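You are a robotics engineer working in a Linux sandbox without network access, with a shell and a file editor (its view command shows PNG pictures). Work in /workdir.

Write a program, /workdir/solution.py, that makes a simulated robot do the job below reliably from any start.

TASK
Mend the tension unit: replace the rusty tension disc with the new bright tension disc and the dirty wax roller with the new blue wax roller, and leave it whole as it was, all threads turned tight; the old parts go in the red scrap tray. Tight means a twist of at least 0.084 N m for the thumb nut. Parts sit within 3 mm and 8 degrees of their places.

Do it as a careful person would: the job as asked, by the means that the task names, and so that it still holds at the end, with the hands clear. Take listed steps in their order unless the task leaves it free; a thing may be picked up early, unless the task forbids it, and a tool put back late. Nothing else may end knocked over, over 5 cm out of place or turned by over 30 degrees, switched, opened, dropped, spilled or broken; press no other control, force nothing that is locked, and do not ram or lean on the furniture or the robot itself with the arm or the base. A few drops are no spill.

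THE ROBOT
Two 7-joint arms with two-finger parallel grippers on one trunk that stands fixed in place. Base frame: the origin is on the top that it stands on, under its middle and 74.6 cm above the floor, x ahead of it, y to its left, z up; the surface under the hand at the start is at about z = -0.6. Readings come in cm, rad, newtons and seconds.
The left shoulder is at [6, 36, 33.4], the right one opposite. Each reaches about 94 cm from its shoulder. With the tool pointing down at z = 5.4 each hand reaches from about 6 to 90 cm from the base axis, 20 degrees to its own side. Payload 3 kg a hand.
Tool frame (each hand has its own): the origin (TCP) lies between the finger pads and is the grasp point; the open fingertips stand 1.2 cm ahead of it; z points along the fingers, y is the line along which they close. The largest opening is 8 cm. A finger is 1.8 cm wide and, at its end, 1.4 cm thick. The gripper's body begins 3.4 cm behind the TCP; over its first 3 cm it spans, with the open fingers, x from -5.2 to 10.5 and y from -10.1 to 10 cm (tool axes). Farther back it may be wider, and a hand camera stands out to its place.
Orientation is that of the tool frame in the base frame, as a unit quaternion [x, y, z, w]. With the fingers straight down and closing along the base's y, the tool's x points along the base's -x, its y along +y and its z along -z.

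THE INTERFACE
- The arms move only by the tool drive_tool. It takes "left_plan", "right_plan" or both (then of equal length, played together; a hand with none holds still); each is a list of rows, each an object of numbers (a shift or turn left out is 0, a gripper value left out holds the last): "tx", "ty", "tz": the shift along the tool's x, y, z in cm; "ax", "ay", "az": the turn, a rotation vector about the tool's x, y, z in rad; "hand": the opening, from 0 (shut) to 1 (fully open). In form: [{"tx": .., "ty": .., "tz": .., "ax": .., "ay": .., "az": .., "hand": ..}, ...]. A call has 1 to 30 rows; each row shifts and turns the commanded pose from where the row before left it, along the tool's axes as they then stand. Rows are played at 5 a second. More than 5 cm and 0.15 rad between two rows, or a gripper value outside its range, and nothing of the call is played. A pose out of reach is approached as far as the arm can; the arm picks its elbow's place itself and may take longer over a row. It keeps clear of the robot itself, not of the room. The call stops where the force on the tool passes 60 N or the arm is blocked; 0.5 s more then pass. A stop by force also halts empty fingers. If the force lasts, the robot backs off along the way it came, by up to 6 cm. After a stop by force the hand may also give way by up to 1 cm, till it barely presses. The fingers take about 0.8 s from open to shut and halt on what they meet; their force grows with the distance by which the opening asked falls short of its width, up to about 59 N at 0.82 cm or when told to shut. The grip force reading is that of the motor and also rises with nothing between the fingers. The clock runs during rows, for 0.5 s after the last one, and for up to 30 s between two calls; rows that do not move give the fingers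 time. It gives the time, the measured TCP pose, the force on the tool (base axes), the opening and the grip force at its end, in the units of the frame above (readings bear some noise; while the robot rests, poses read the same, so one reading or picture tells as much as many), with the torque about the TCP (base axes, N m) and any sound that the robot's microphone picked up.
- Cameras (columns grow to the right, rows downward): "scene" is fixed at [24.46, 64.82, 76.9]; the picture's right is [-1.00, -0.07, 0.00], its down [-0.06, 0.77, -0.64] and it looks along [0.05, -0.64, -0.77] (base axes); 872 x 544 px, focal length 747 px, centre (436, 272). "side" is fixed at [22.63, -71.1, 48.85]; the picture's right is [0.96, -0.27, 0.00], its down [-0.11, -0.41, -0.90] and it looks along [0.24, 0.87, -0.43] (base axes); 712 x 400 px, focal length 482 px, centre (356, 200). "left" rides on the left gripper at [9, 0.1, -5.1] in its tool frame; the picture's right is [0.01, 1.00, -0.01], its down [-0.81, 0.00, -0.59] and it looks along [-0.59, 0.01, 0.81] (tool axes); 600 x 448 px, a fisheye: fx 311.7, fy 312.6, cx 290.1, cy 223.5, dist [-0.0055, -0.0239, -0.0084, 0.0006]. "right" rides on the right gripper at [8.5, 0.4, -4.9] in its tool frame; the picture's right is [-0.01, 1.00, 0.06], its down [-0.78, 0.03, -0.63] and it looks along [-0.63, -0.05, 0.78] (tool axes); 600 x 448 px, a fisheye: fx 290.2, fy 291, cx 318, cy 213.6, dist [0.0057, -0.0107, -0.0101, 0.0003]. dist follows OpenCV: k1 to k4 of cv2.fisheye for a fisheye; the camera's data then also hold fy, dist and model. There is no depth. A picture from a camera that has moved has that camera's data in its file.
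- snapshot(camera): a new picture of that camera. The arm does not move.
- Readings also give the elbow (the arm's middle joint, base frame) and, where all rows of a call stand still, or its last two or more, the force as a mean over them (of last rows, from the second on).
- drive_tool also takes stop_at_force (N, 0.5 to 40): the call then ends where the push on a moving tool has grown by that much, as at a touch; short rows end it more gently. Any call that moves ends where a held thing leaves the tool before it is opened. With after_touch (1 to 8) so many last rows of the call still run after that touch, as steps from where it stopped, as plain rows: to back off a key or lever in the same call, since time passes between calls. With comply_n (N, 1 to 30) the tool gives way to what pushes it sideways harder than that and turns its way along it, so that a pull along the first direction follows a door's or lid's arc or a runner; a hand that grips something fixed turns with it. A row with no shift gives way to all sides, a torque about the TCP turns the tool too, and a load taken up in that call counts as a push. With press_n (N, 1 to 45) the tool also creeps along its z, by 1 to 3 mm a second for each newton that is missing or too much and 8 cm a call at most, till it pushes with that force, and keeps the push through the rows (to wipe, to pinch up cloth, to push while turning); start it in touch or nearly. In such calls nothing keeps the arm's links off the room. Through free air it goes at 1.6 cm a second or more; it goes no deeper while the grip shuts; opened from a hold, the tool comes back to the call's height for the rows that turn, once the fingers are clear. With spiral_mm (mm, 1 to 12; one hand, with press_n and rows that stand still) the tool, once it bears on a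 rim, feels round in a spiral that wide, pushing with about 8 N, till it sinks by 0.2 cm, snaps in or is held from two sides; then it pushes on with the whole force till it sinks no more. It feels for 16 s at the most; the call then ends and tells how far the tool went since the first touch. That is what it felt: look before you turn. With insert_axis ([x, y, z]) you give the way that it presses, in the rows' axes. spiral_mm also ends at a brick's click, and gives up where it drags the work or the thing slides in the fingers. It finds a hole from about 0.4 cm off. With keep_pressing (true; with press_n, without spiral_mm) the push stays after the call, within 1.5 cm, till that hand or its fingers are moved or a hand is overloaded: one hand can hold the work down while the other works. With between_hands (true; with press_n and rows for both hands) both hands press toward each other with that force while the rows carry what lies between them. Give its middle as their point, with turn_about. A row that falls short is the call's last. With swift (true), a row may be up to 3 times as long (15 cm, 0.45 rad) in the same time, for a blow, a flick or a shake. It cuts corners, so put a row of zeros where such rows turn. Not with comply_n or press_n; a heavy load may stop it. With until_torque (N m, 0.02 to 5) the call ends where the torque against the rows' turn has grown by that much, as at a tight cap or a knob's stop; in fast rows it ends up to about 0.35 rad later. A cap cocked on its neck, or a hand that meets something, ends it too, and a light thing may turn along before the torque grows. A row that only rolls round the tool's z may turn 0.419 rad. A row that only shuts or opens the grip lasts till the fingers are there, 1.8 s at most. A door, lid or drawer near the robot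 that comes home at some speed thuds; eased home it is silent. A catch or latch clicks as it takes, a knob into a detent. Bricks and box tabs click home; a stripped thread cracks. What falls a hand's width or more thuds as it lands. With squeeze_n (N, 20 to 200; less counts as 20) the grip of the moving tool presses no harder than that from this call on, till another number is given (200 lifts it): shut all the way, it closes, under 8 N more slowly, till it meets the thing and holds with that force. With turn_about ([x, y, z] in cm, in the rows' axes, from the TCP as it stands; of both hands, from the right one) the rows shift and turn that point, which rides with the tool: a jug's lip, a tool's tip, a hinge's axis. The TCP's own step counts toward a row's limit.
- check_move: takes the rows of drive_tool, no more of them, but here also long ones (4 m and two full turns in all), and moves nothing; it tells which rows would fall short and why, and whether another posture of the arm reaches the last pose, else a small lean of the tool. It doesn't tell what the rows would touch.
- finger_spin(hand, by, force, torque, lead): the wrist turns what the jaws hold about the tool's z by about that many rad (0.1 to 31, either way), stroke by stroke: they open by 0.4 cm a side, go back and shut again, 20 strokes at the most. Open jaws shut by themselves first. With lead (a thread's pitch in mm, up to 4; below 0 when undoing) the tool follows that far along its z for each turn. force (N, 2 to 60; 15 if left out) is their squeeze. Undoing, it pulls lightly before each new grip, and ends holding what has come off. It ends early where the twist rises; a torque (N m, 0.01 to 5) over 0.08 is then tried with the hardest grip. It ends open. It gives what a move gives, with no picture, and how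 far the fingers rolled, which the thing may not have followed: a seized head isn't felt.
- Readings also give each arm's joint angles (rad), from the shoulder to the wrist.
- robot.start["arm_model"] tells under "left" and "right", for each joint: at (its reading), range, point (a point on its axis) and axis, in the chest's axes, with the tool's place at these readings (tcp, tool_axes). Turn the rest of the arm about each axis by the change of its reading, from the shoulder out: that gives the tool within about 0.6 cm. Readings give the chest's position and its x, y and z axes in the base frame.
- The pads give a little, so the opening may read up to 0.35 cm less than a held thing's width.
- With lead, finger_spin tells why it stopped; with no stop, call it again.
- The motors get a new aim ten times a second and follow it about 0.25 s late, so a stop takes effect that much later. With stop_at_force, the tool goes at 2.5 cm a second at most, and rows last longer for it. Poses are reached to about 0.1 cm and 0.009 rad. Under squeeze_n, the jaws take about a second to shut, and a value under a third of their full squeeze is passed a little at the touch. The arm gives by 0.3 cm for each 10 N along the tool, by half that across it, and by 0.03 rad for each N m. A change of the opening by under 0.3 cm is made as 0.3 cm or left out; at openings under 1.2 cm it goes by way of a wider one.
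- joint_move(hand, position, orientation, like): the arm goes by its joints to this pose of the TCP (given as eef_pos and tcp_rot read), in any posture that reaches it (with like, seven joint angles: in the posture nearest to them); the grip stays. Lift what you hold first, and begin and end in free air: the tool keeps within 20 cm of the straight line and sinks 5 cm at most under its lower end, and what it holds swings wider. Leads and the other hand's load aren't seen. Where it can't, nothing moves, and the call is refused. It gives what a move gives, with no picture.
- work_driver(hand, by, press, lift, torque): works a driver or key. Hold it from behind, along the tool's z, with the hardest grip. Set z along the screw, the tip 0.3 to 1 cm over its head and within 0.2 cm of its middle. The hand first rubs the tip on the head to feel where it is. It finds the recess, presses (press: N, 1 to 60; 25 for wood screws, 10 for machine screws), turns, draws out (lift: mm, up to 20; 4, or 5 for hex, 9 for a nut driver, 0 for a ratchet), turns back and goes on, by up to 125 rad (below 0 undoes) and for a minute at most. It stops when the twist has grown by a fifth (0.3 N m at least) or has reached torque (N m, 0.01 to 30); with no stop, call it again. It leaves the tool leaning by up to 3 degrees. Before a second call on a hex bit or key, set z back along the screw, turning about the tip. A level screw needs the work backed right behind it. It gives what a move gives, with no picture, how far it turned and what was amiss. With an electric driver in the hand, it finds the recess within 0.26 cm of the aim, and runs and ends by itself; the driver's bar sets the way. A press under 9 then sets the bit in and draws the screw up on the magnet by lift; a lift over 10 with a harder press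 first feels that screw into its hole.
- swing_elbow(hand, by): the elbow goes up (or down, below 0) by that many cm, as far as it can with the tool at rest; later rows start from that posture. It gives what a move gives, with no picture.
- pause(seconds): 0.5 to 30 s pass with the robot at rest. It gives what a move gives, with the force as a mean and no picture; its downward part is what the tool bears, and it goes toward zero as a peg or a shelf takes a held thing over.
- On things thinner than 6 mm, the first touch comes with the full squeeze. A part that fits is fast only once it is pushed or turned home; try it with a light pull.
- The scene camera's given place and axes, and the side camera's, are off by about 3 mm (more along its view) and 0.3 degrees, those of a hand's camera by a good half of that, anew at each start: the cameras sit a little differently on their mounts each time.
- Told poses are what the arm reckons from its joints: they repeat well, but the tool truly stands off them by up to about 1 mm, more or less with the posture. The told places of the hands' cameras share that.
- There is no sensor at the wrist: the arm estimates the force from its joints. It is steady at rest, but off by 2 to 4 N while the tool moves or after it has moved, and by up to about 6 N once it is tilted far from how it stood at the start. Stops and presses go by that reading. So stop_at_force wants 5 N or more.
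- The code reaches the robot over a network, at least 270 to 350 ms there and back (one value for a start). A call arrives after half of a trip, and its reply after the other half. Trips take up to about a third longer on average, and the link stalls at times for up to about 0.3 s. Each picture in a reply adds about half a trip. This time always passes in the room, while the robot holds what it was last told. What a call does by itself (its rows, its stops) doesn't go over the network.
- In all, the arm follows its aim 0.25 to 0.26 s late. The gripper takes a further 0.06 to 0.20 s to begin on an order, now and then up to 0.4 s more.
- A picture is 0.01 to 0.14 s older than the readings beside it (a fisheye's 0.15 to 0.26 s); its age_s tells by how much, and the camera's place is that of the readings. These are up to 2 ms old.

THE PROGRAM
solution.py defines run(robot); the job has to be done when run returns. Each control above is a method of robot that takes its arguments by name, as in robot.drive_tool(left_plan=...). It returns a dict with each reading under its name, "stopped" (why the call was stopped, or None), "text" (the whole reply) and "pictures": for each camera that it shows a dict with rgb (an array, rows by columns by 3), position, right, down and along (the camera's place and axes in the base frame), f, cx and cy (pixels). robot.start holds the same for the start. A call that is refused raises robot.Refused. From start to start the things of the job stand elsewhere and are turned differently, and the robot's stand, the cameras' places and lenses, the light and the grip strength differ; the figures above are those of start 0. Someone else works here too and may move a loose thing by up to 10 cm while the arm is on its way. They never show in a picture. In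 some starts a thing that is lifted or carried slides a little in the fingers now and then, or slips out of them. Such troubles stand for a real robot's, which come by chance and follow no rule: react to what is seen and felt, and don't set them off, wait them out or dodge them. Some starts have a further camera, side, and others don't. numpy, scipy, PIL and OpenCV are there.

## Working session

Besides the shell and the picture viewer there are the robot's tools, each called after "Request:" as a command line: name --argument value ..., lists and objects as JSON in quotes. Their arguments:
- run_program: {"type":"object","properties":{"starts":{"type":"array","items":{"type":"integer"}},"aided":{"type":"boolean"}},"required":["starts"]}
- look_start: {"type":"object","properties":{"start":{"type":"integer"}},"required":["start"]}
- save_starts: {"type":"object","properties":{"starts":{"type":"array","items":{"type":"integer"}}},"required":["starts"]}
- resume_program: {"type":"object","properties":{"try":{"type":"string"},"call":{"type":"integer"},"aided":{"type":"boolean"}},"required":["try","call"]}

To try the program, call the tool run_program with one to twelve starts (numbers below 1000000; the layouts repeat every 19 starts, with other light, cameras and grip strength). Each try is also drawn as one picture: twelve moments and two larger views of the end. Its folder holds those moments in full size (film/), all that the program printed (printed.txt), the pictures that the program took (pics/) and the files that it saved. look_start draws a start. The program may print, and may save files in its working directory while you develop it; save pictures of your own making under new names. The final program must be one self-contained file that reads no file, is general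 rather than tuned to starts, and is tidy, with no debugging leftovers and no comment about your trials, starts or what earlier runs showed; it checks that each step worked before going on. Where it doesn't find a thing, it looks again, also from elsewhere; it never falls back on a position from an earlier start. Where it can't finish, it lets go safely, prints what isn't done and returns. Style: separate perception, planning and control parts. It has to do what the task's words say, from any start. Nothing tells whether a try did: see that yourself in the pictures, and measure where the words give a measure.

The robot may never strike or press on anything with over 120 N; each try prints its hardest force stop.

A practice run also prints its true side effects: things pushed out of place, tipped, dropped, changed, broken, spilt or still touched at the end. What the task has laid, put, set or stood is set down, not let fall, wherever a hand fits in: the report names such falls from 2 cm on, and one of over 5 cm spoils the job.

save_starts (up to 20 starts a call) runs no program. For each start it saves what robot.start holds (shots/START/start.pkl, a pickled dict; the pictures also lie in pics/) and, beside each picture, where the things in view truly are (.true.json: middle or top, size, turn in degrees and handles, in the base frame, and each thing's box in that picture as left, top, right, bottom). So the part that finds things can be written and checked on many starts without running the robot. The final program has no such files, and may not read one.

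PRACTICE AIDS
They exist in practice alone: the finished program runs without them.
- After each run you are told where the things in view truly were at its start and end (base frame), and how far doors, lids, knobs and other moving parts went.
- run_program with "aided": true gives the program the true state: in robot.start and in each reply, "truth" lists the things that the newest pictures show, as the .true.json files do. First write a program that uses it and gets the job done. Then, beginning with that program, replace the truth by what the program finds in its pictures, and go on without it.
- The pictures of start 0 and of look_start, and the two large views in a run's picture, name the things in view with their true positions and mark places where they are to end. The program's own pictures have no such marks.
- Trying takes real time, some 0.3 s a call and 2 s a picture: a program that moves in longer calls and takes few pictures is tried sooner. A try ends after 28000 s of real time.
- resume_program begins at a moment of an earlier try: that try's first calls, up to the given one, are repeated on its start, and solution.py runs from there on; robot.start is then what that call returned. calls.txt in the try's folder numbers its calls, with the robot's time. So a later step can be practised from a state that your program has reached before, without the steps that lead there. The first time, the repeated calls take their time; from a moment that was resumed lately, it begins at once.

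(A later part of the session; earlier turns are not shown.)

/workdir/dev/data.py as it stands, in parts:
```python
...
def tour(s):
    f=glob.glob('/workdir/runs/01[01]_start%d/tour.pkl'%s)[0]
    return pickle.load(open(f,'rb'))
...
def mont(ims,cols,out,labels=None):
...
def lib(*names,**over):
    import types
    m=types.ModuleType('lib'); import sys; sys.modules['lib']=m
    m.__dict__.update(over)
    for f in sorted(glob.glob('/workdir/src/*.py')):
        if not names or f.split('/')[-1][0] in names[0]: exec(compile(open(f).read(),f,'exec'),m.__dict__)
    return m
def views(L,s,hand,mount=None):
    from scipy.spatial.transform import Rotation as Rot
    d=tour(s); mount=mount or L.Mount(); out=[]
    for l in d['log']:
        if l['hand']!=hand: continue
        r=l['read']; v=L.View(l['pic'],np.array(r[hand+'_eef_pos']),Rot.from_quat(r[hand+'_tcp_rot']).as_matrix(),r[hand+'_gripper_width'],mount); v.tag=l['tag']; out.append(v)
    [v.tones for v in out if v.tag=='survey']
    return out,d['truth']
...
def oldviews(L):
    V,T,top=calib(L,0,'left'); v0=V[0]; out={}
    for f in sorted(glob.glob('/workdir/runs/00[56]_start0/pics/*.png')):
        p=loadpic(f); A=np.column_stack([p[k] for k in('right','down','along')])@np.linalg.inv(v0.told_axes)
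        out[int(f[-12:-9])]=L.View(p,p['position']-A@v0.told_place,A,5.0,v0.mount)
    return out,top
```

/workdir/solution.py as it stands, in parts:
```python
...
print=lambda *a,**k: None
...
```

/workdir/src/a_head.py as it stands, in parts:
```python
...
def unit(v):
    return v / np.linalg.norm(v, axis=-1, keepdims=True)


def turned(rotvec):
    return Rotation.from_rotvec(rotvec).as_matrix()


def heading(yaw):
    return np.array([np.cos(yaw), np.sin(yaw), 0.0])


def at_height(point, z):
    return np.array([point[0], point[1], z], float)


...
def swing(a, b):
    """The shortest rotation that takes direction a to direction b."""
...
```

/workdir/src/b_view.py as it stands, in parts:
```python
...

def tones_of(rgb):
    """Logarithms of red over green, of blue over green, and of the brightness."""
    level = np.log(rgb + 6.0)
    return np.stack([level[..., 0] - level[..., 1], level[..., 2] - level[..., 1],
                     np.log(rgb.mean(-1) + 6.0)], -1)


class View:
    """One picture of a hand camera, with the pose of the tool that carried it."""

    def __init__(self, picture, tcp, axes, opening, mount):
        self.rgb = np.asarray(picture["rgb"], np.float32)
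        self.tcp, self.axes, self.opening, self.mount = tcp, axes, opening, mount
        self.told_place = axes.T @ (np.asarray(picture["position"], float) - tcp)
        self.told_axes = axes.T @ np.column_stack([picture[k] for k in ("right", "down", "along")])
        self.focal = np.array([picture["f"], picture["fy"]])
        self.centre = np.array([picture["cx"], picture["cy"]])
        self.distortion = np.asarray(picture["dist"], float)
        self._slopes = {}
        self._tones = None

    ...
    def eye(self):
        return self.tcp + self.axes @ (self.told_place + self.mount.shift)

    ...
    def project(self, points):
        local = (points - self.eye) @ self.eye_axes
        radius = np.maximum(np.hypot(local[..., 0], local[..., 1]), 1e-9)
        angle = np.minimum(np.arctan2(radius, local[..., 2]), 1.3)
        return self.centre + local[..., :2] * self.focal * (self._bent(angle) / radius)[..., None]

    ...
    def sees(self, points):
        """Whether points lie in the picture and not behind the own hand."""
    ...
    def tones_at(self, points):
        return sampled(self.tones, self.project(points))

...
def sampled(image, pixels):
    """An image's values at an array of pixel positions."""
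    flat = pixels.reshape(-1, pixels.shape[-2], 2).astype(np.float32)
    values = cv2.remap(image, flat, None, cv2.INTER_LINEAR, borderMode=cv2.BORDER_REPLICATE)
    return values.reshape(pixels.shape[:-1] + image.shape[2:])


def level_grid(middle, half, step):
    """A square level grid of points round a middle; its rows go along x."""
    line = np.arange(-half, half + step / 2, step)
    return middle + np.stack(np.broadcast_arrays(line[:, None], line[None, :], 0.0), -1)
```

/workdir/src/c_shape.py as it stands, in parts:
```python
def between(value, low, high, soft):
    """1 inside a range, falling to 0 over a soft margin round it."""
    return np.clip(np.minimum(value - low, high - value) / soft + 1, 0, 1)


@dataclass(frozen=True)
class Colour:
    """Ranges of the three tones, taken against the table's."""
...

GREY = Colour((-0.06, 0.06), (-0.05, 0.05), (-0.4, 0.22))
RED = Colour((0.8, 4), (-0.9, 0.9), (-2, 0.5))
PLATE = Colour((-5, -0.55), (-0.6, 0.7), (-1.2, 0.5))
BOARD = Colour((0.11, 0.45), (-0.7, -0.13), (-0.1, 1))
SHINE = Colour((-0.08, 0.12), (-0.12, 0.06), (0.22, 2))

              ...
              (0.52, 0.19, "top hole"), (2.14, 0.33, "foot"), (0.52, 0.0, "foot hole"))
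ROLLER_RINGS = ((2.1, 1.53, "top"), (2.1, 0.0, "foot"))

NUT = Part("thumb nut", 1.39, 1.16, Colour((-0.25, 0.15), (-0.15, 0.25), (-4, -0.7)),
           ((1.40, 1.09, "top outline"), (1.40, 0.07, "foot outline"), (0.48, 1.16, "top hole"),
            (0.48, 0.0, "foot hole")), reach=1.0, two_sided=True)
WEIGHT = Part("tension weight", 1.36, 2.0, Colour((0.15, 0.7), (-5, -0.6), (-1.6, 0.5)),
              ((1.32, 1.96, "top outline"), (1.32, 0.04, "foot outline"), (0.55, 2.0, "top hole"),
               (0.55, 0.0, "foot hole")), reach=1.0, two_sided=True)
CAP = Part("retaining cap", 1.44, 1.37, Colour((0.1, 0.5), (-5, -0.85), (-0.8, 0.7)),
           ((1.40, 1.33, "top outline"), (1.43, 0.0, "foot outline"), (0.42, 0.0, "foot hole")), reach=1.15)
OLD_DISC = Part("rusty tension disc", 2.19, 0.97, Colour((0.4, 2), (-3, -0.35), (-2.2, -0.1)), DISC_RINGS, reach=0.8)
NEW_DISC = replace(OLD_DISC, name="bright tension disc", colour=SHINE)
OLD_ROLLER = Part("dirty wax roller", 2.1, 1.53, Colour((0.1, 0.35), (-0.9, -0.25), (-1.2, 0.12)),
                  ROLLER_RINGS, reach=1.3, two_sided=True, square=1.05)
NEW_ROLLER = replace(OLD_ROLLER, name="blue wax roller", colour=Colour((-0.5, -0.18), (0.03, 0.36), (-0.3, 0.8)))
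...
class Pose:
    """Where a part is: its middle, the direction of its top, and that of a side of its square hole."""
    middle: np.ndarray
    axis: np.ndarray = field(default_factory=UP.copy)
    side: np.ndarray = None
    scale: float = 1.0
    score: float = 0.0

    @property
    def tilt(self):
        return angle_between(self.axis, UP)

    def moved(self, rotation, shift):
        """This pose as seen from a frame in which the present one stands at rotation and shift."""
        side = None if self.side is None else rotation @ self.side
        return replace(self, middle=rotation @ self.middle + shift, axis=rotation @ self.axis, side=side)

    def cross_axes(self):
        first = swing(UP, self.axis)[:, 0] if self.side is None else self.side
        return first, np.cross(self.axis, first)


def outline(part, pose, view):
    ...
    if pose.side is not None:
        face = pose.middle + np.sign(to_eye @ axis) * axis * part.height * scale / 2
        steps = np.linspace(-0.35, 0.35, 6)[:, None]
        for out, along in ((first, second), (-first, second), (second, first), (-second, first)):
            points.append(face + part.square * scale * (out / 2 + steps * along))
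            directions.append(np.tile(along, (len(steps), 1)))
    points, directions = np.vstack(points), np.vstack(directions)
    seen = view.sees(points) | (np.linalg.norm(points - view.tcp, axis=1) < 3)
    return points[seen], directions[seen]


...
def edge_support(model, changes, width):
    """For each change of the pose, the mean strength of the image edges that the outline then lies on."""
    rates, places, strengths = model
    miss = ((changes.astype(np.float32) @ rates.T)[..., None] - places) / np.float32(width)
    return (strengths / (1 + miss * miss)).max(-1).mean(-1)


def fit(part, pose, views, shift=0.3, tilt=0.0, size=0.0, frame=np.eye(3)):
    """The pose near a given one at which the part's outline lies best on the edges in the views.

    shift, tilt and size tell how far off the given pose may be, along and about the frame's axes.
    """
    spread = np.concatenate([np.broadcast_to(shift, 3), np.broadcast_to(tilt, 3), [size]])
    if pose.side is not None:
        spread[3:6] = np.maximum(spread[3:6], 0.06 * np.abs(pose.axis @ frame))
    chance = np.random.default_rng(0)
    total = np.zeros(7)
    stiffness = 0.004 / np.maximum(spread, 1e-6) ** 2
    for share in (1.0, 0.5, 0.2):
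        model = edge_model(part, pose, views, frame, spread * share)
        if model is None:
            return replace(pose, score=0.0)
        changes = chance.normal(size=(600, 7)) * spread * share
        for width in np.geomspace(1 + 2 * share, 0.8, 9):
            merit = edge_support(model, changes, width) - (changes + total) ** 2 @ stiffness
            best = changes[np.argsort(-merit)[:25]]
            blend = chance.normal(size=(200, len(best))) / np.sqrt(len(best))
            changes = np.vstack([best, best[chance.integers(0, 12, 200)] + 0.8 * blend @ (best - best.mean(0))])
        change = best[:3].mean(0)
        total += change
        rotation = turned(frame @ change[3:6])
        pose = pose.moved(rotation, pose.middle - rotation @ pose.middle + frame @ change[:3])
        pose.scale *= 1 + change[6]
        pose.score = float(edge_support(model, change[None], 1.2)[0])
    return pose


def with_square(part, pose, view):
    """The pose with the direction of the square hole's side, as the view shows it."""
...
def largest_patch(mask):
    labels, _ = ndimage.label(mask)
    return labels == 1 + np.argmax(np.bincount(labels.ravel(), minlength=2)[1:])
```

View /workdir/v/t.png

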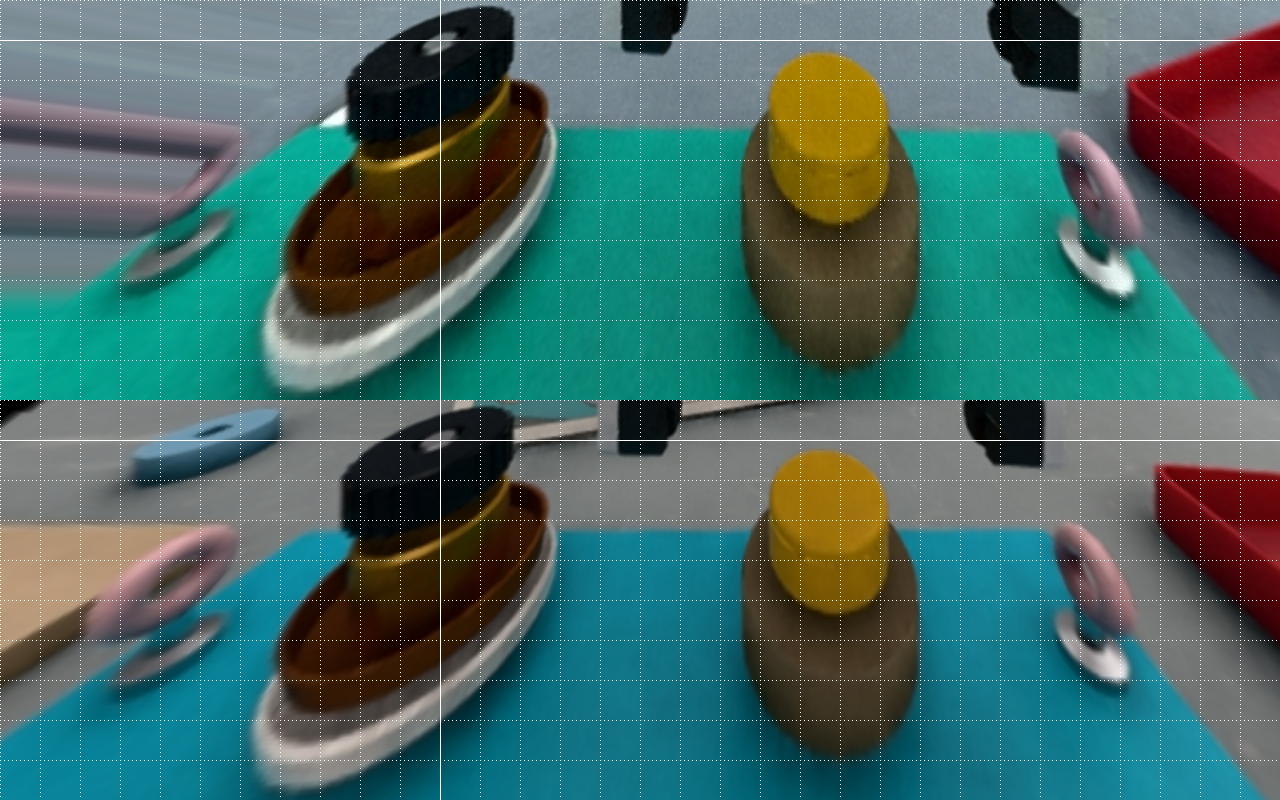

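```bash
cd /workdir && python - <<'EOF'
s=open('src/b_view.py').read()
old=s[s.index('@dataclass\nclass Mount'):s.index('def tones_of')]
s=s.replace(old,'''def camera_axes(picture):
    return Rotation.from_matrix(np.column_stack([picture[k] for k in ("right", "down", "along")])).as_matrix()


class Mount:
    """How a camera sits on its hand as told, how it is found to sit off that, and its colour cast."""

    def __init__(self, picture, tcp, axes):
        self.place = axes.T @ (np.asarray(picture["position"], float) - tcp)
        self.axes = axes.T @ camera_axes(picture)
        self.shift, self.turn = np.zeros(3), np.zeros(3)
        self.cast = None


''')
old=s[s.index('    def __init__(self, picture, tcp, axes, opening, mount)'):s.index('        self.focal')]
s=s.replace(old,'''    def __init__(self, picture, mount, opening, loaded=False):
        self.rgb = np.asarray(picture["rgb"], np.float32)
        self.mount, self.opening, self.loaded = mount, opening, loaded
        self.axes = camera_axes(picture) @ mount.axes.T
        self.tcp = np.asarray(picture["position"], float) - self.axes @ mount.place
''')
s=s.replace('self.told_place','self.mount.place').replace('self.told_axes','self.mount.axes')
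old=s[s.index('        eye, local = self.mount.place'):s.index('    @property\n    def tones')]
s=s.replace(old,'''        eye, local = self.mount.place, (points - self.tcp) @ self.axes
        for x in (-1.0, 0.2, 1.4):
            share = (eye[0] - x) / np.maximum(eye[0] - local[..., 0], 1e-6)
            out = np.abs(eye[1] + share * (local[..., 1] - eye[1])) - self.opening / 2
            z = eye[2] + share * (local[..., 2] - eye[2])
            finger = (out > -0.5) & (out < 2.3 + 0.6 * (1.2 - z)) & (z < 1.5)
            load = self.loaded & (out < 0.3) & (z < 2.9)
            seen &= ~((share < 1) & (finger | load | (z < -2.8)))
        return seen

''')
open('src/b_view.py','w').write(s)
s=open('dev/data.py').read()
s=s.replace("mount=mount or L.Mount(); ","").replace("v=L.View(l['pic'],np.array(r[hand+'_eef_pos']),Rot.from_quat(r[hand+'_tcp_rot']).as_matrix(),r[hand+'_gripper_width'],mount)","mount=mount or L.Mount(l['pic'],np.array(r[hand+'_eef_pos']),Rot.from_quat(r[hand+'_tcp_rot']).as_matrix()); v=L.View(l['pic'],mount,r[hand+'_gripper_width'])")
s=s.replace("; A=np.column_stack([p[k] for k in('right','down','along')])@np.linalg.inv(v0.told_axes)","").replace("L.View(p,p['position']-A@v0.told_place,A,5.0,v0.mount)","L.View(p,v0.mount,5.0)")
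open('dev/data.py','w').write(s)
s=open('src/c_shape.py').read()
s=s.replace('''BOARD = Colour((0.11, 0.45), (-0.7, -0.13), (-0.1, 1))\n''','').replace('(0.22, 2))','(0.2, 2))').replace("2.1, 1.53","2.1, 1.54").replace('"rusty tension disc", 2.19','"rusty tension disc", 2.2')
open('src/c_shape.py','w').write(s)
EOF
cat > src/d_scene.py <<'EOF'
@dataclass
class Block:
    """An upright thing: a box with rounded corners, whose top may rise along its first axis."""
    middle: np.ndarray
    top: float
    half: tuple = (0.0, 0.0)
    yaw: float = 0.0
    rounding: float = 0.0
    slope: float = 0.0

    def local(self, points):
        return (points[..., :2] - self.middle[:2]) @ turned(UP * self.yaw)[:2, :2]

    def point(self, first, second):
        return at_height(self.middle, self.top) + turned(UP * self.yaw) @ [first, second, 0.0]

    def beside(self, points):
        """Level distance from the block, below 0 inside it."""
        out = np.abs(self.local(points)) - self.half
        return np.linalg.norm(np.maximum(out, 0), axis=-1) + np.minimum(out.max(-1), 0) - self.rounding

    def above(self, points):
        rise = self.slope * np.minimum(self.local(points)[..., 0] - self.half[0], 0)
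        return (points[..., 2] - self.top - rise) / np.hypot(1, self.slope)


# The unit's build at its nominal size. Heights count from the top of the tension stud.
POST_SPACING = 9.67
TABLE_LEVEL, PLATE_LEVEL, PIN_LEVEL = -8.8, -5.6, -1.65
SEAT_LEVEL = {NUT: -1.16, WEIGHT: -3.68, OLD_DISC: -3.88, NEW_DISC: -3.88,
              CAP: -2.66, OLD_ROLLER: -4.56, NEW_ROLLER: -4.56}
ON_STUD = (NUT, WEIGHT, OLD_DISC, NEW_DISC)
TRAY_RIM, TRAY_FLOOR, BOARD_TOP = 2.9, 0.4, 1.2


class Bench:
    """What is known of the workplace."""

    def __init__(self, shoulders):
        self.shoulders = shoulders
        self.table, self.scale = -0.6, 1.0
        self.stud = self.pin = None
        self.plate = self.tray = self.board = self.leaflet = None
        self.parts = {}

    def set_posts(self, stud, pin):
        self.scale = gap(stud, pin) / POST_SPACING
        self.stud, self.pin = stud, at_height(pin, stud[2] + PIN_LEVEL * self.scale)
        self.table = stud[2] + TABLE_LEVEL * self.scale
        self.plate = Block((stud + pin) / 2, stud[2] + PLATE_LEVEL * self.scale,
                           (13 * self.scale, 3.6 * self.scale), np.arctan2(*(pin - stud)[1::-1]))

    def post(self, part):
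        return self.stud if part in ON_STUD else self.pin

    def lying(self, part, ground):
        """The pose of a part that lies flat on a point."""
        return Pose(ground + UP * part.height * self.scale / 2, scale=self.scale)

    def seat(self, part):
        pose = self.lying(part, at_height(self.post(part), self.stud[2] + SEAT_LEVEL[part] * self.scale))
        return replace(pose, side=heading(self.plate.yaw) if part.square else None)

    def ground(self, point):
        """The height of what a part would lie on at a point."""
        if self.tray is not None and self.tray.beside(point) < 0:
            return self.table + TRAY_FLOOR
        for block in (self.plate, self.board):
            if block is not None and block.beside(point) < 0:
                return block.top
        return self.table

    def tall_blocks(self):
        blocks = [Block(shoulder, 40.0, rounding=8.0) for shoulder in self.shoulders.values()]
        blocks.append(Block(np.zeros(3), 40.0, rounding=10.0))
        return blocks + ([self.leaflet] if self.leaflet is not None else [])

    def blocks(self, without=None):
        """Everything that a hand could run into."""
        blocks = self.tall_blocks() + [Block(np.zeros(3), self.table, (500.0, 500.0))]
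        blocks += [Block(shoulder, 0.3, (10.0, 9.5)) for shoulder in self.shoulders.values()]
        blocks += [block for block in (self.plate, self.board) if block is not None]
        if self.stud is not None:
            blocks += [Block(post, post[2], rounding=0.5) for post in (self.stud, self.pin)]
            blocks += [Block(self.plate.point(end * 11.5 * self.scale, 0), self.plate.top + 3.0,
                             (0.4, 1.1), self.plate.yaw) for end in (-1, 1)]
            blocks.append(replace(self.plate, top=self.table + 0.8, half=(15 * self.scale, 1.5)))
        if self.tray is not None:
            length, width = self.tray.half
            for sign in (-1, 1):
                blocks.append(replace(self.tray, middle=self.tray.point(sign * (length - 0.3), 0), half=(0.3, width)))
                blocks.append(replace(self.tray, middle=self.tray.point(0, sign * (width - 0.3)), half=(length, 0.3)))
        for part, pose in self.parts.items():
            if part is not without:
                rise = part.height / 2 * abs(pose.axis[2]) + part.radius * np.sin(pose.tilt)
                blocks.append(Block(pose.middle, pose.middle[2] + rise * self.scale, rounding=part.radius * self.scale))
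        return blocks

    def in_sight(self, view, points):
        """Whether a view shows points, with no tall thing in between."""
        seen = view.sees(points)
        for block in self.tall_blocks():
            for share in np.linspace(0, 0.8, 9):
                on_ray = points + share * (view.eye - points)
                seen &= (block.beside(on_ray) > 0) | (block.above(on_ray) > 1)
        return seen


def mosaic(views, grid):
    """The tones on a level grid, each from the views that look down on it most steeply."""
    weights = np.array([view.sees(grid) * unit(view.eye - grid)[..., 2] ** 12 for view in views])
    weights /= weights.sum(0) + 1e-12
    return sum(weight[..., None] * view.tones_at(grid) for weight, view in zip(weights, views))


def patches(mask, grid, least_area):
    """The points of each large enough patch of a mask over a grid."""
    labels, _ = ndimage.label(mask)
    areas = np.bincount(labels.ravel()) * gap(grid[0, 0], grid[0, 1]) ** 2
    return [grid[labels == k] for k in range(1, len(areas)) if areas[k] > least_area]


def block_round(points):
    middle, size, degrees = cv2.minAreaRect(points[:, :2].astype(np.float32))
    yaw = np.radians(degrees) + (np.pi / 2 if size[1] > size[0] else 0)
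    return Block(at_height(middle, 0), points[0, 2], (max(size) / 2, min(size) / 2), yaw)


def work_area(z):
    return level_grid(np.array([38.0, 10.0, z]), 58, 0.25)[140:372]


def find_tray(views, bench):
    grid = work_area(bench.table + TRAY_RIM)
    for points in patches(RED.likeness(mosaic(views, grid)) > 0.5, grid, 90):
        tray = block_round(points)
        if 7 < tray.half[0] < 10.5 and 5.3 < tray.half[1] < 8:
            return tray
    return None


def find_plate(views, bench):
    grid = work_area(bench.table + PLATE_LEVEL - TABLE_LEVEL)
    mask = ndimage.binary_closing(PLATE.likeness(mosaic(views, grid)) > 0.5, np.ones((1, 28)))
    plates = [block_round(points) for points in patches(mask, grid, 100)]
    plates = [plate for plate in plates if 10 < plate.half[0] < 17 and plate.half[1] < 6.5]
    return min(plates, key=lambda plate: plate.middle[0], default=None)


def find_furniture(views, bench):
    """The spare parts' board and the standing leaflet; None for one that isn't there."""
    grid = work_area(bench.table + BOARD_TOP / 2)
    tones = mosaic(views, grid)
    mask = (np.hypot(tones[..., 0], tones[..., 1]) > 0.06) | (np.abs(tones[..., 2]) > 0.4)
    for block in [bench.plate, bench.tray] + [Block(s, 0.0, (10.0, 9.5)) for s in bench.shoulders.values()]:
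        mask &= block.beside(grid) > 1.5
    mask = ndimage.binary_fill_holes(ndimage.binary_closing(mask, iterations=2)).astype(np.uint8)
    core = cv2.morphologyEx(mask, cv2.MORPH_OPEN, cv2.getStructuringElement(cv2.MORPH_ELLIPSE, (29, 29)))
    board = leaflet = None
    for points in sorted(patches(core, grid, 80), key=len):
        block = block_round(points)
        if block.middle[0] > bench.plate.middle[0] + 14 and abs(block.middle[1] - 10) < 45:
            leaflet = leaflet_behind(points, bench.table)
        elif gap(block.middle, bench.plate.middle) < 40 and block.half[0] < 13:
            board = replace(block, top=bench.table + BOARD_TOP)
    return board, leaflet


def leaflet_behind(points, table):
    """A sheet that leans back from the long near edge of a patch."""
    hull = cv2.approxPolyDP(cv2.convexHull(points[:, :2].astype(np.float32)), 0.6, True)[:, 0]
    edges = np.roll(hull, -1, 0) - hull
    edge = edges[np.argmin(edges[:, 1])]
    yaw = np.arctan2(edge[0], -edge[1])
    back, across = (points[:, :2] @ turned(UP * yaw)[:2, :2]).T
    foot = across[back < back.min() + 4]
    middle = turned(UP * yaw) @ [back.min() + 10, (foot.min() + foot.max()) / 2, 0]
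    return Block(middle, table + 31, (10.0, np.ptp(foot) / 2), yaw, rounding=0.3, slope=1.55)


def sightings(part, view, bench, middle, reach, z, count=3):
    """Points at height z near a middle behind which the view shows a round patch of the part's colour."""
    step = 0.2
    grid = level_grid(at_height(middle, z), reach, step)
    tones = view.tones_at(grid)
    likeness = part.colour.likeness(tones)
    if part.colour is SHINE:
        busy = np.hypot(*np.gradient(tones[..., 2])) / 0.1
        likeness = np.maximum(likeness, np.minimum(busy, 1) * SHINE.likeness(tones * [1, 1, 0] + [0, 0, 1]))
    radii = np.linalg.norm(level_grid(np.zeros(3), part.radius + 1.6, step), axis=-1) - part.radius
    inside, around = radii < 0, (radii > 0.6) & (radii < 1.6)
    kernel = inside / inside.sum() - around / around.sum()
    response = cv2.filter2D((likeness * view.sees(grid)).astype(np.float32), -1, kernel)
    peaks = (response == ndimage.maximum_filter(response, 15)) & (response > 0.2)
    points = grid[peaks][np.argsort(-response[peaks])]
    steep = unit(view.eye - points)[:, 2] > 0.6
    return points[bench.in_sight(view, points) & steep][:count]


def colour_share(part, pose, view):
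    """How much of what the view shows inside the part's outline has the part's colour."""
    first, second = pose.cross_axes()
    angles = np.linspace(0, 2 * np.pi, 24, endpoint=False)[:, None]
    tones = view.tones_at(pose.middle + 0.75 * part.radius * (np.cos(angles) * first + np.sin(angles) * second))
    if part.colour is SHINE:
        tones = tones * [0.6, 0.6, 0] + [0, 0, 1]
    return float(part.colour.likeness(tones).mean())


def refit(part, pose, views, shift=0.15, tilt=0.08, frame=np.eye(3)):
    """A close fit, whose score also counts the colour."""
    pose = fit(part, with_square(part, pose, views[0]), views, shift, tilt, frame=frame)
    share = np.mean([colour_share(part, pose, view) for view in views])
    return replace(pose, score=pose.score * min(1.0, share / 0.6))


def pose_behind(part, view, bench, point, any_way):
    """The best pose of the part on the line of sight through a point: lying flat, or any way round."""
    sight = unit(point - view.eye)
    frame = swing(UP, -sight)
    axes = [UP] if part.two_sided else [UP, -UP]
    if any_way:
        leans = (0.55, 1.1, 1.57) if part.two_sided else (0.55, 1.1, 1.57, 2.6)
        axes += [turned(lean * heading(yaw)) @ UP for lean in leans for yaw in np.arange(6) * np.pi / 3 + lean]
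    poses = [fit(part, Pose(point, axis, scale=bench.scale), [view], (0.3, 0.3, 1.2), 0.2, frame=frame)
             for axis in axes]
    poses = sorted(poses, key=lambda pose: -pose.score)[:3]
    return max((refit(part, pose, [view], (0.1, 0.1, 0.5), frame=frame) for pose in poses),
               key=lambda pose: pose.score)


def recognise(part, view, bench, middle, reach, z=None):
    """The poses at which the view may show the part near a middle, the likeliest first."""
    points = list(sightings(part, view, bench, middle, reach, bench.table + 1.2 if z is None else z))
    if z is None:
        for k, point in enumerate(points):
            sight = point - view.eye
            points[k] = view.eye + sight * (bench.ground(point) + part.height / 2 - view.eye[2]) / sight[2]
    poses = [pose_behind(part, view, bench, point, False) for point in points]
    if not any(pose.score > SURE and min(pose.tilt, np.pi - pose.tilt) < 0.12 for pose in poses):
        poses = [pose_behind(part, view, bench, point, True) for point in points]
    for pose in poses:
        if part.two_sided and pose.axis[2] < 0:
            pose.axis = -pose.axis
    poses = [pose for pose in poses if -1.5 < pose.middle[2] - bench.table < 11.5]
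    return sorted(poses, key=lambda pose: -pose.score)


def stud_pixel(view, guess):
    """Where a view shows the bright end of the stud in the black nut."""
    for _ in range(3):
        grid = level_grid(guess, 0.7, 0.02)
        light = np.exp(view.tones_at(grid)[..., 2])
        dot = largest_patch(light > (np.percentile(light, 40) + np.percentile(light, 94)) / 2)
        guess = grid[ndimage.binary_fill_holes(dot)].mean(0)
    return view.project(guess)


def calibrate_on_stud(views, nut):
    """Finds the stud's end from views all round it, and with it how the camera truly sits."""
    mount, pixels = views[0].mount, []
    for view in views:
        seen = fit(NUT, nut, [view], 0.35)
        pixels.append(stud_pixel(view, seen.middle + UP * NUT.height * seen.scale / 2))

    def misses(values):
        mount.shift, mount.turn = values[3:6], values[6:]
        errors = [(view.project(values[:3]) - pixel) / 0.6 for view, pixel in zip(views, pixels)]
        return np.concatenate(errors + [mount.shift / 0.15, mount.turn / 0.003])

    values = least_squares(misses, np.append(nut.middle, np.zeros(6)), x_scale=[1] * 6 + [0.03] * 3).x
    return values[:3], float(np.abs(misses(values)[:-6]).max() * 0.6)


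EOF
sed -i 's/^GREY = Colour/SURE, LIKELY = 0.52, 0.42    # scores of a fit\n\nGREY = Colour/' src/c_shape.py
cat > dev/t_scene.py <<'EOF'
import sys,time; sys.path.insert(0,'dev')
from data import *; import cv2
np.set_printoptions(precision=1,suppress=True,linewidth=200)
L=lib(); ims=[]; SC=pickle.load(open('dev/scales.pkl','rb'))
for s in range(19):
    A=[v for h in('right','left') for v in views(L,s,h)[0]]; V=[v for v in A if v.tag=='survey']; T=tour(s)['truth']
    b=L.Bench({'left':np.array([6,36,33.]),'right':np.array([6,-36,33.])}); t0=time.time(); b.scale=SC[s]
    b.plate=L.find_plate(V,b); b.tray=L.find_tray(V,b); b.board,b.leaflet=L.find_furniture(V,b)
    G=L.work_area(0); W=np.array([v.sees(G)*(-L.unit(G-v.eye)[...,2])**12 for v in V]); W/=W.sum(0)+1e-12
    im=sum(w[...,None]*L.sampled(v.rgb,v.project(G)) for w,v in zip(W,V)).astype(np.uint8)
    for k in (b.plate,b.tray,b.board,b.leaflet):
        if k is not None: im[np.abs(k.beside(G))<0.2]=(255,255,0)
    ims.append(im[::-1,::-1]); line='%2d leaf %s %.0f %.1f'%(s,(b.leaflet.middle-T['leaflet']['centre'])[:2],np.degrees(b.leaflet.yaw)-90-T['leaflet']['yaw'],b.leaflet.half[1]-T['leaflet']['size'][0]/2)
    for part in (L.NEW_DISC,L.NEW_ROLLER):
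        c=np.array(T[part.name]['centre'])
        P=sorted([p for v in V for p in L.recognise(part,v,b,v.eye,32)],key=lambda p:-p.score)
        line+=' | '+' '.join('%s%.2f'%('*' if L.gap(p.middle,c)<2 else '',p.score) for p in P[:5])
        for v in [v for v in A if v.tag==part.name][:1]:
            P=L.recognise(part,v,b,c,12); line+=' near '+' '.join('%s%.2f/%.0f'%('*' if L.gap(p.middle,c)<.5 else '',p.score,np.degrees(p.tilt)) for p in P[:2])
    print(line,'%.0fs'%(time.time()-t0),flush=True)
mont(ims,4,'v/t.png',list(range(19)))
EOF
timeout 570 python dev/t_scene.py
```

```text
 0 leaf [0.4 0.1] -0 0.3 | *0.78 *0.70 *0.64 0.52 0.44 near *0.59/1 | *0.78 *0.73 *0.70 near *0.79/0 15s
 1 leaf [-0.7 -0.3] -1 0.6 | 0.80 *0.67 0.66 0.51 0.49 near *0.71/1 0.14/173 | *0.74 *0.62 near *0.77/0 *0.77/0 21s
 2 leaf [-0.4 -1.7] -1 1.6 | 0.70 *0.69 0.67 0.67 0.56 near *0.69/135 0.62/73 | *0.78 *0.78 *0.78 *0.71 *0.69 near *0.75/0 *0.75/0 23s
 3 leaf [ 0.2 -0.2] -2 0.3 | 0.73 *0.71 0.70 0.67 0.66 near *0.78/147 0.45/153 | *0.80 0.79 0.78 *0.73 *0.73 near 0.81/0 27s
 4 leaf [-0.1 -0.1] 1 0.4 | 0.82 0.81 0.75 *0.70 0.66 near *0.67/2 0.23/164 | *0.74 *0.69 *0.60 near *0.76/0 *0.76/0 20s
 5 leaf [-0.8 -0.5] 0 0.5 | 0.88 0.80 0.78 0.77 *0.75 near 0.73/105 *0.61/29 | *0.75 *0.74 *0.73 near *0.80/0 32s
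 6 leaf [-0.5 -0.1] -2 0.3 | *0.77 *0.68 *0.63 0.62 0.61 near *0.56/1 0.21/169 | *0.70 *0.54 *0.39 *0.33 near *0.76/36 *0.76/36 25s
 7 leaf [0.7 0.5] 0 0.5 | 0.77 *0.73 0.73 *0.66 0.56 near *0.62/1 0.15/177 | *0.72 *0.72 *0.70 *0.66 near *0.79/26 *0.79/27 27s
 8 leaf [-0.7 -0.4] -1 0.4 | 0.78 *0.76 0.73 *0.69 *0.67 near *0.74/145 0.67/48 | *0.82 *0.82 *0.80 *0.74 near *0.79/0 *0.78/1 24s
 9 leaf [ 0.6 -0.3] -0 0.7 | 0.80 *0.77 0.65 0.64 0.63 near *0.69/1 0.15/5 | *0.82 *0.78 *0.76 near *0.81/1 24s
10 leaf [-0.2  0.1] 0 0.4 | *0.74 0.70 0.62 0.60 *0.57 near *0.71/1 0.08/171 | *0.79 *0.78 *0.78 near *0.77/0 19s
11 leaf [-0.4  0.2] 1 0.8 | *0.74 0.73 0.71 *0.65 0.48 near 0.63/3 0.32/172 | *0.77 *0.73 *0.70 *0.70 near *0.77/0 21s
12 leaf [-0.4 -0. ] -0 0.1 | 0.83 0.78 *0.75 0.72 0.69 near *0.62/1 0.30/152 | 0.78 0.78 0.78 near 0.77/1 0.76/1 18s
13 leaf [-1.1  0.3] 0 0.5 | 0.86 *0.76 *0.73 0.66 0.56 near *0.58/0 0.11/14 | *0.78 *0.78 *0.73 near *0.81/0 *0.80/1 19s
14 leaf [ 0.4 -0.4] -0 0.7 | 0.79 0.72 0.70 0.63 0.61 near *0.65/2 0.16/155 | *0.75 *0.72 *0.70 near  27s
15 leaf [-0.1 -0. ] -1 -0.1 | *0.77 *0.69 *0.68 0.65 0.49 near *0.73/0 0.21/172 | *0.75 *0.74 *0.74 *0.74 near *0.77/1 10s
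16 leaf [0.  0.3] 0 0.2 | 0.85 *0.79 0.78 0.76 0.74 near *0.74/0 0.32/21 | *0.82 *0.80 *0.77 *0.77 *0.75 near *0.80/1 *0.79/1 21s
17 leaf [ 0.4 -0.1] 0 0.3 | *0.69 0.67 *0.67 0.66 *0.64 near *0.66/2 0.18/169 | *0.74 *0.73 *0.69 near *0.75/1 *0.73/1 14s
18 leaf [ 0.2 -0.3] -1 1.1 | 0.76 0.74 *0.72 *0.71 0.69 near *0.69/1 0.19/158 | *0.77 *0.75 near *0.79/0 *0.77/0 15s
```

View /workdir/v/t.png

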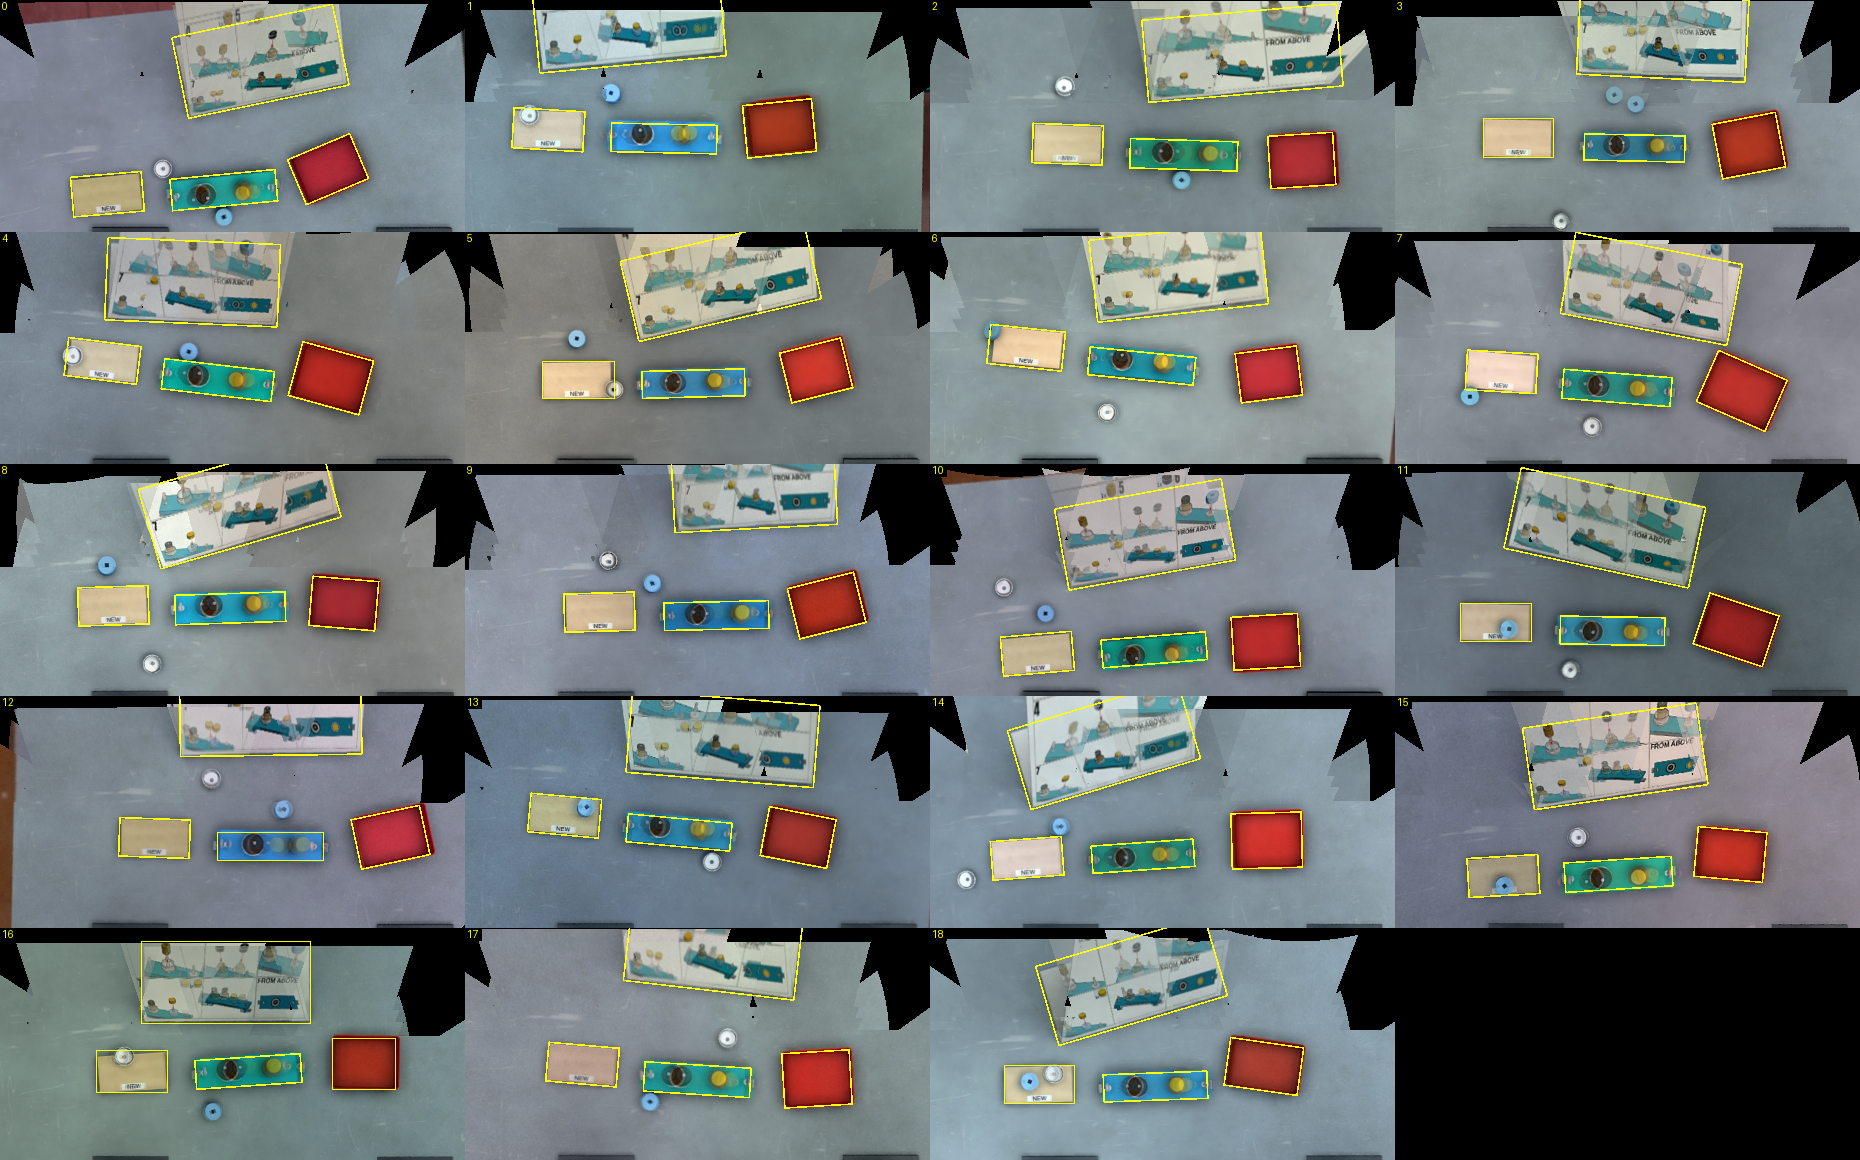

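```bash
cd /workdir && python - <<'EOF'
s=open('src/c_shape.py').read()
s=s.replace('''    score: float = 0.0

''','''    score: float = 0.0        # how much of its outline lies on image edges
    evidence: float = 0.0     # the same, weighed by the length of the outline

''')
s=s.replace('''        pose.score = float(edge_support(model, change[None], 1.2)[0])
''','''        pose.score = float(edge_support(model, change[None], 1.2)[0])
        pose.evidence = (pose.score - 0.2) * len(model[0]) / len(views)
''').replace("return replace(pose, score=0.0)","return replace(pose, score=0.0, evidence=0.0)")
s=s.replace('''    return points[seen], directions[seen]''','''    seen &= seen.mean() > 0.6
    return points[seen], directions[seen]''')
open('src/c_shape.py','w').write(s)
s=open('src/d_scene.py').read()
a,b=s.index('def sightings'),s.index('def stud_pixel')
s=s[:a]+'''def sightings(part, view, bench, middle, reach):
    """Round patches of the part's colour near a middle: how plain each is, and where it would lie."""
    step = 0.2
    grid = level_grid(at_height(middle, bench.table + 1.2), reach, step)
    tones = view.tones_at(grid)
    likeness = part.colour.likeness(tones)
    if part.colour is SHINE:
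        busy = np.minimum(np.hypot(*np.gradient(tones[..., 2])) / 0.1, 1)
        likeness = np.maximum(likeness, busy * COLOURLESS.likeness(tones))
    radii = np.linalg.norm(level_grid(np.zeros(3), part.radius + 1.6, step), axis=-1) - part.radius
    inside, around = radii < 0, (radii > 0.6) & (radii < 1.6)
    kernel = inside / inside.sum() - around / around.sum()
    response = cv2.filter2D((likeness * view.sees(grid)).astype(np.float32), -1, kernel)
    peaks = (response == ndimage.maximum_filter(response, 21)) & (response > 0.2)
    found = []
    for plainness, point in sorted(zip(response[peaks], grid[peaks]), key=lambda peak: -peak[0])[:12]:
        sight = unit(point - view.eye)
        point = view.eye + sight * (bench.ground(point) + part.height / 2 - view.eye[2]) / sight[2]
        if sight[2] < -0.6 and bench.in_sight(view, point[None])[0] and all(gap(point, p) > 2 for _, p in found):
            found.append((float(plainness), point))
    return found[:4]


def colour_share(part, pose, view):
    """How much of what the view shows inside the part's outline has the part's colour."""
    first, second = pose.cross_axes()
    angles = np.linspace(0, 2 * np.pi, 24, endpoint=False)[:, None]
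    tones = view.tones_at(pose.middle + 0.75 * part.radius * (np.cos(angles) * first + np.sin(angles) * second))
    return float((COLOURLESS if part.colour is SHINE else part.colour).likeness(tones).mean())


def refit(part, pose, views, shift=0.15, tilt=0.08, frame=np.eye(3)):
    """A close fit, whose score also counts the colour."""
    pose = fit(part, with_square(part, pose, views[0]), views, shift, tilt, frame=frame)
    trust = min(1.0, np.mean([colour_share(part, pose, view) for view in views]) / 0.6)
    return replace(pose, score=pose.score * trust, evidence=pose.evidence * trust)


def likely_places(part, views, bench):
    """Where views from far above may show a loose part, the likeliest place first."""
    ranked = []
    for view in views:
        for plainness, point in sightings(part, view, bench, view.eye, 34):
            pose = refit(part, Pose(point, scale=bench.scale), [view], 0.4, 0.15)
            ranked.append((plainness * pose.evidence, point))
    places = []
    for _, point in sorted(ranked, key=lambda entry: -entry[0]):
        if all(gap(point, place) > 5 for place in places):
            places.append(point)
    return places


def trial_axes(part, flat):
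    if flat:
        return [UP] if part.two_sided else [UP, -UP]
    leans = (0.5, 1.05, 1.57) if part.two_sided else (0.5, 1.05, 1.57, 2.1, 2.65)
    return [turned(lean * heading(yaw)) @ UP for lean in leans for yaw in np.arange(7) * 0.9 + lean]


def pose_at(part, views, bench, point):
    """The pose of a loose part that the first of some views shows behind a point."""
    frame = swing(UP, unit(views[0].eye - point))
    best = Pose(point, evidence=-np.inf)
    for flat in (True, False):
        poses = [fit(part, Pose(point, axis, scale=bench.scale), views, (0.3, 0.3, 0.7), 0.08 if flat else 0.2,
                     frame=frame) for axis in trial_axes(part, flat)]
        poses = [refit(part, pose, views) for pose in sorted(poses, key=lambda pose: -pose.evidence)[:3]]
        best = max(poses + [best], key=lambda pose: pose.evidence)
        if best.score > SURE and best.tilt < 0.1:
            break
    return replace(best, axis=-best.axis) if part.two_sided and best.axis[2] < 0 else best


'''+s[b:]
open('src/d_scene.py','w').write(s)
EOF
sed -i 's/^SHINE = .*/&\nCOLOURLESS = Colour((-0.12, 0.16), (-0.2, 0.1), (-1.2, 2))/' src/c_shape.py
cat > dev/t_scene.py <<'EOF'
import sys,time; sys.path.insert(0,'dev')
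from data import *; import cv2
np.set_printoptions(precision=1,suppress=True,linewidth=200)
L=lib(); ims=[]; SC=pickle.load(open('dev/scales.pkl','rb'))
for s in range(19):
    A=[v for h in('right','left') for v in views(L,s,h)[0]]; V=[v for v in A if v.tag=='survey']; T=tour(s)['truth']
    b=L.Bench({'left':np.array([6,36,33.]),'right':np.array([6,-36,33.])}); t0=time.time(); b.scale=SC[s]
    b.plate=L.find_plate(V,b); b.tray=L.find_tray(V,b); b.board,b.leaflet=L.find_furniture(V,b); line='%2d'%s
    for part in (L.NEW_DISC,L.NEW_ROLLER):
        c=np.array(T[part.name]['centre']); R=[]
        for v in V:
            for pl,pt in L.sightings(part,v,b,v.eye,34):
                p=L.refit(part,L.Pose(pt,scale=b.scale),[v],.4,.15); R.append((pl*p.evidence,pl,p.score,L.gap(pt,c)<3))
        R.sort(reverse=True)
        line+=' | '+' '.join('%s%.0f(%.2f,%.2f)'%('*' if r[3] else '',*r[:3]) for r in [r for r in R if r[3]][:1]+[r for r in R if not r[3]][:1])
        W=[v for v in A if v.tag==part.name]
        for pl,pt in L.sightings(part,W[0],b,c,12)[:2]:
            p=L.pose_at(part,W,b,pt); line+='  near %s%.2f q%.2f e%.0f t%.0f'%('*' if L.gap(p.middle,c)<.5 else '',pl,p.score,p.evidence,np.degrees(p.tilt))
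    print(line,'%.0fs'%(time.time()-t0),flush=True)
EOF
timeout 570 python dev/t_scene.py
```

```text
 0 | *61(0.71,0.69) 13(0.49,0.41)  near *0.65 q0.65 e79 t0  near 0.20 q0.52 e21 t84 | *54(0.94,0.73)  near *0.92 q0.79 e59 t0 7s
 1 | *53(0.72,0.61) 15(0.51,0.39)  near *0.63 q0.72 e93 t1  near 0.49 q0.42 e18 t98 | *51(0.96,0.74)  near *0.93 q0.76 e56 t0 7s
 2 | *59(0.68,0.69) 9(0.33,0.35)  near *0.61 q0.66 e81 t1  near 0.24 q0.54 e23 t80 | *52(0.96,0.69)  near *0.92 q0.75 e55 t0 6s
 3 | *60(0.67,0.70) 13(0.33,0.37)  near *0.67 q0.69 e86 t0  near 0.32 q0.32 e8 t154 | *57(0.95,0.80) 54(0.95,0.78)  near 0.93 q0.34 e17 t0 5s
 4 | *51(0.63,0.66) 4(0.28,0.18)  near *0.54 q0.70 e88 t0  near 0.51 q0.43 e19 t94 | *45(0.94,0.69)  near *0.93 q0.74 e55 t0 6s
 5 | *45(0.66,0.60) 18(0.39,0.39)  near 0.55 q0.46 e21 t74  near *0.38 q0.56 e64 t30 | *52(0.88,0.74)  near *0.92 q0.78 e58 t0 11s
 6 | *60(0.70,0.68) 8(0.37,0.24)  near *0.69 q0.60 e71 t1  near 0.33 q0.22 e6 t122 | *27(0.91,0.47)  near *0.92 q0.76 e60 t35 9s
 7 | *56(0.70,0.68) 18(0.37,0.43)  near *0.56 q0.68 e86 t0  near 0.34 q0.30 e8 t51 | *52(0.94,0.71)  near *0.89 q0.65 e38 t17 9s
 8 | *55(0.65,0.69) 3(0.37,0.25)  near *0.57 q0.64 e77 t0  near 0.32 q0.68 e40 t132 | *55(0.93,0.80)  near *0.92 q0.78 e58 t1 7s
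 9 | *63(0.70,0.70) 10(0.48,0.34)  near *0.74 q0.72 e93 t0  near 0.23 q0.50 e24 t89 | *60(0.95,0.78)  near *0.93 q0.79 e60 t1 7s
10 | *62(0.75,0.66) 13(0.51,0.38)  near *0.76 q0.74 e95 t1  near 0.24 q0.15 e-3 t142 | *59(0.94,0.78)  near *0.90 q0.74 e54 t0 6s
11 | *54(0.67,0.65) 9(0.49,0.30)  near *0.66 q0.66 e80 t2  near 0.61 q0.33 e24 t21 | *50(0.96,0.73)  near *0.90 q0.70 e54 t1 7s
12 | *59(0.71,0.67) 18(0.38,0.41)  near *0.72 q0.70 e88 t0  near 0.30 q0.11 e-5 t144 | 53(0.95,0.77)  near 0.93 q0.35 e19 t1 8s
13 | *61(0.67,0.72) 15(0.36,0.37)  near *0.69 q0.64 e78 t1  near 0.28 q0.18 e-1 t124 | *57(0.97,0.73)  near *0.91 q0.75 e55 t1 7s
14 | *56(0.76,0.62) 11(0.44,0.38)  near *0.73 q0.67 e83 t0  near 0.27 q0.30 e12 t55 | *56(0.95,0.74) 6s
15 | *68(0.70,0.76) 15(0.37,0.37)  near *0.65 q0.78 e102 t1  near 0.43 q0.18 e-1 t66 | *60(0.97,0.77)  near *0.88 q0.77 e59 t1 4s
16 | *67(0.75,0.70) 11(0.52,0.38)  near *0.77 q0.76 e99 t0  near 0.48 q0.46 e21 t88 | *53(0.86,0.76)  near *0.92 q0.78 e58 t1 7s
17 | *60(0.73,0.67) 17(0.37,0.41)  near *0.65 q0.69 e87 t1  near 0.28 q0.28 e5 t56 | *52(0.96,0.69)  near *0.93 q0.70 e50 t1 7s
18 | *63(0.73,0.68) 14(0.36,0.34)  near *0.81 q0.73 e94 t0  near 0.42 q0.40 e17 t111 | *57(0.94,0.76)  near *0.92 q0.62 e43 t1 7s
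```

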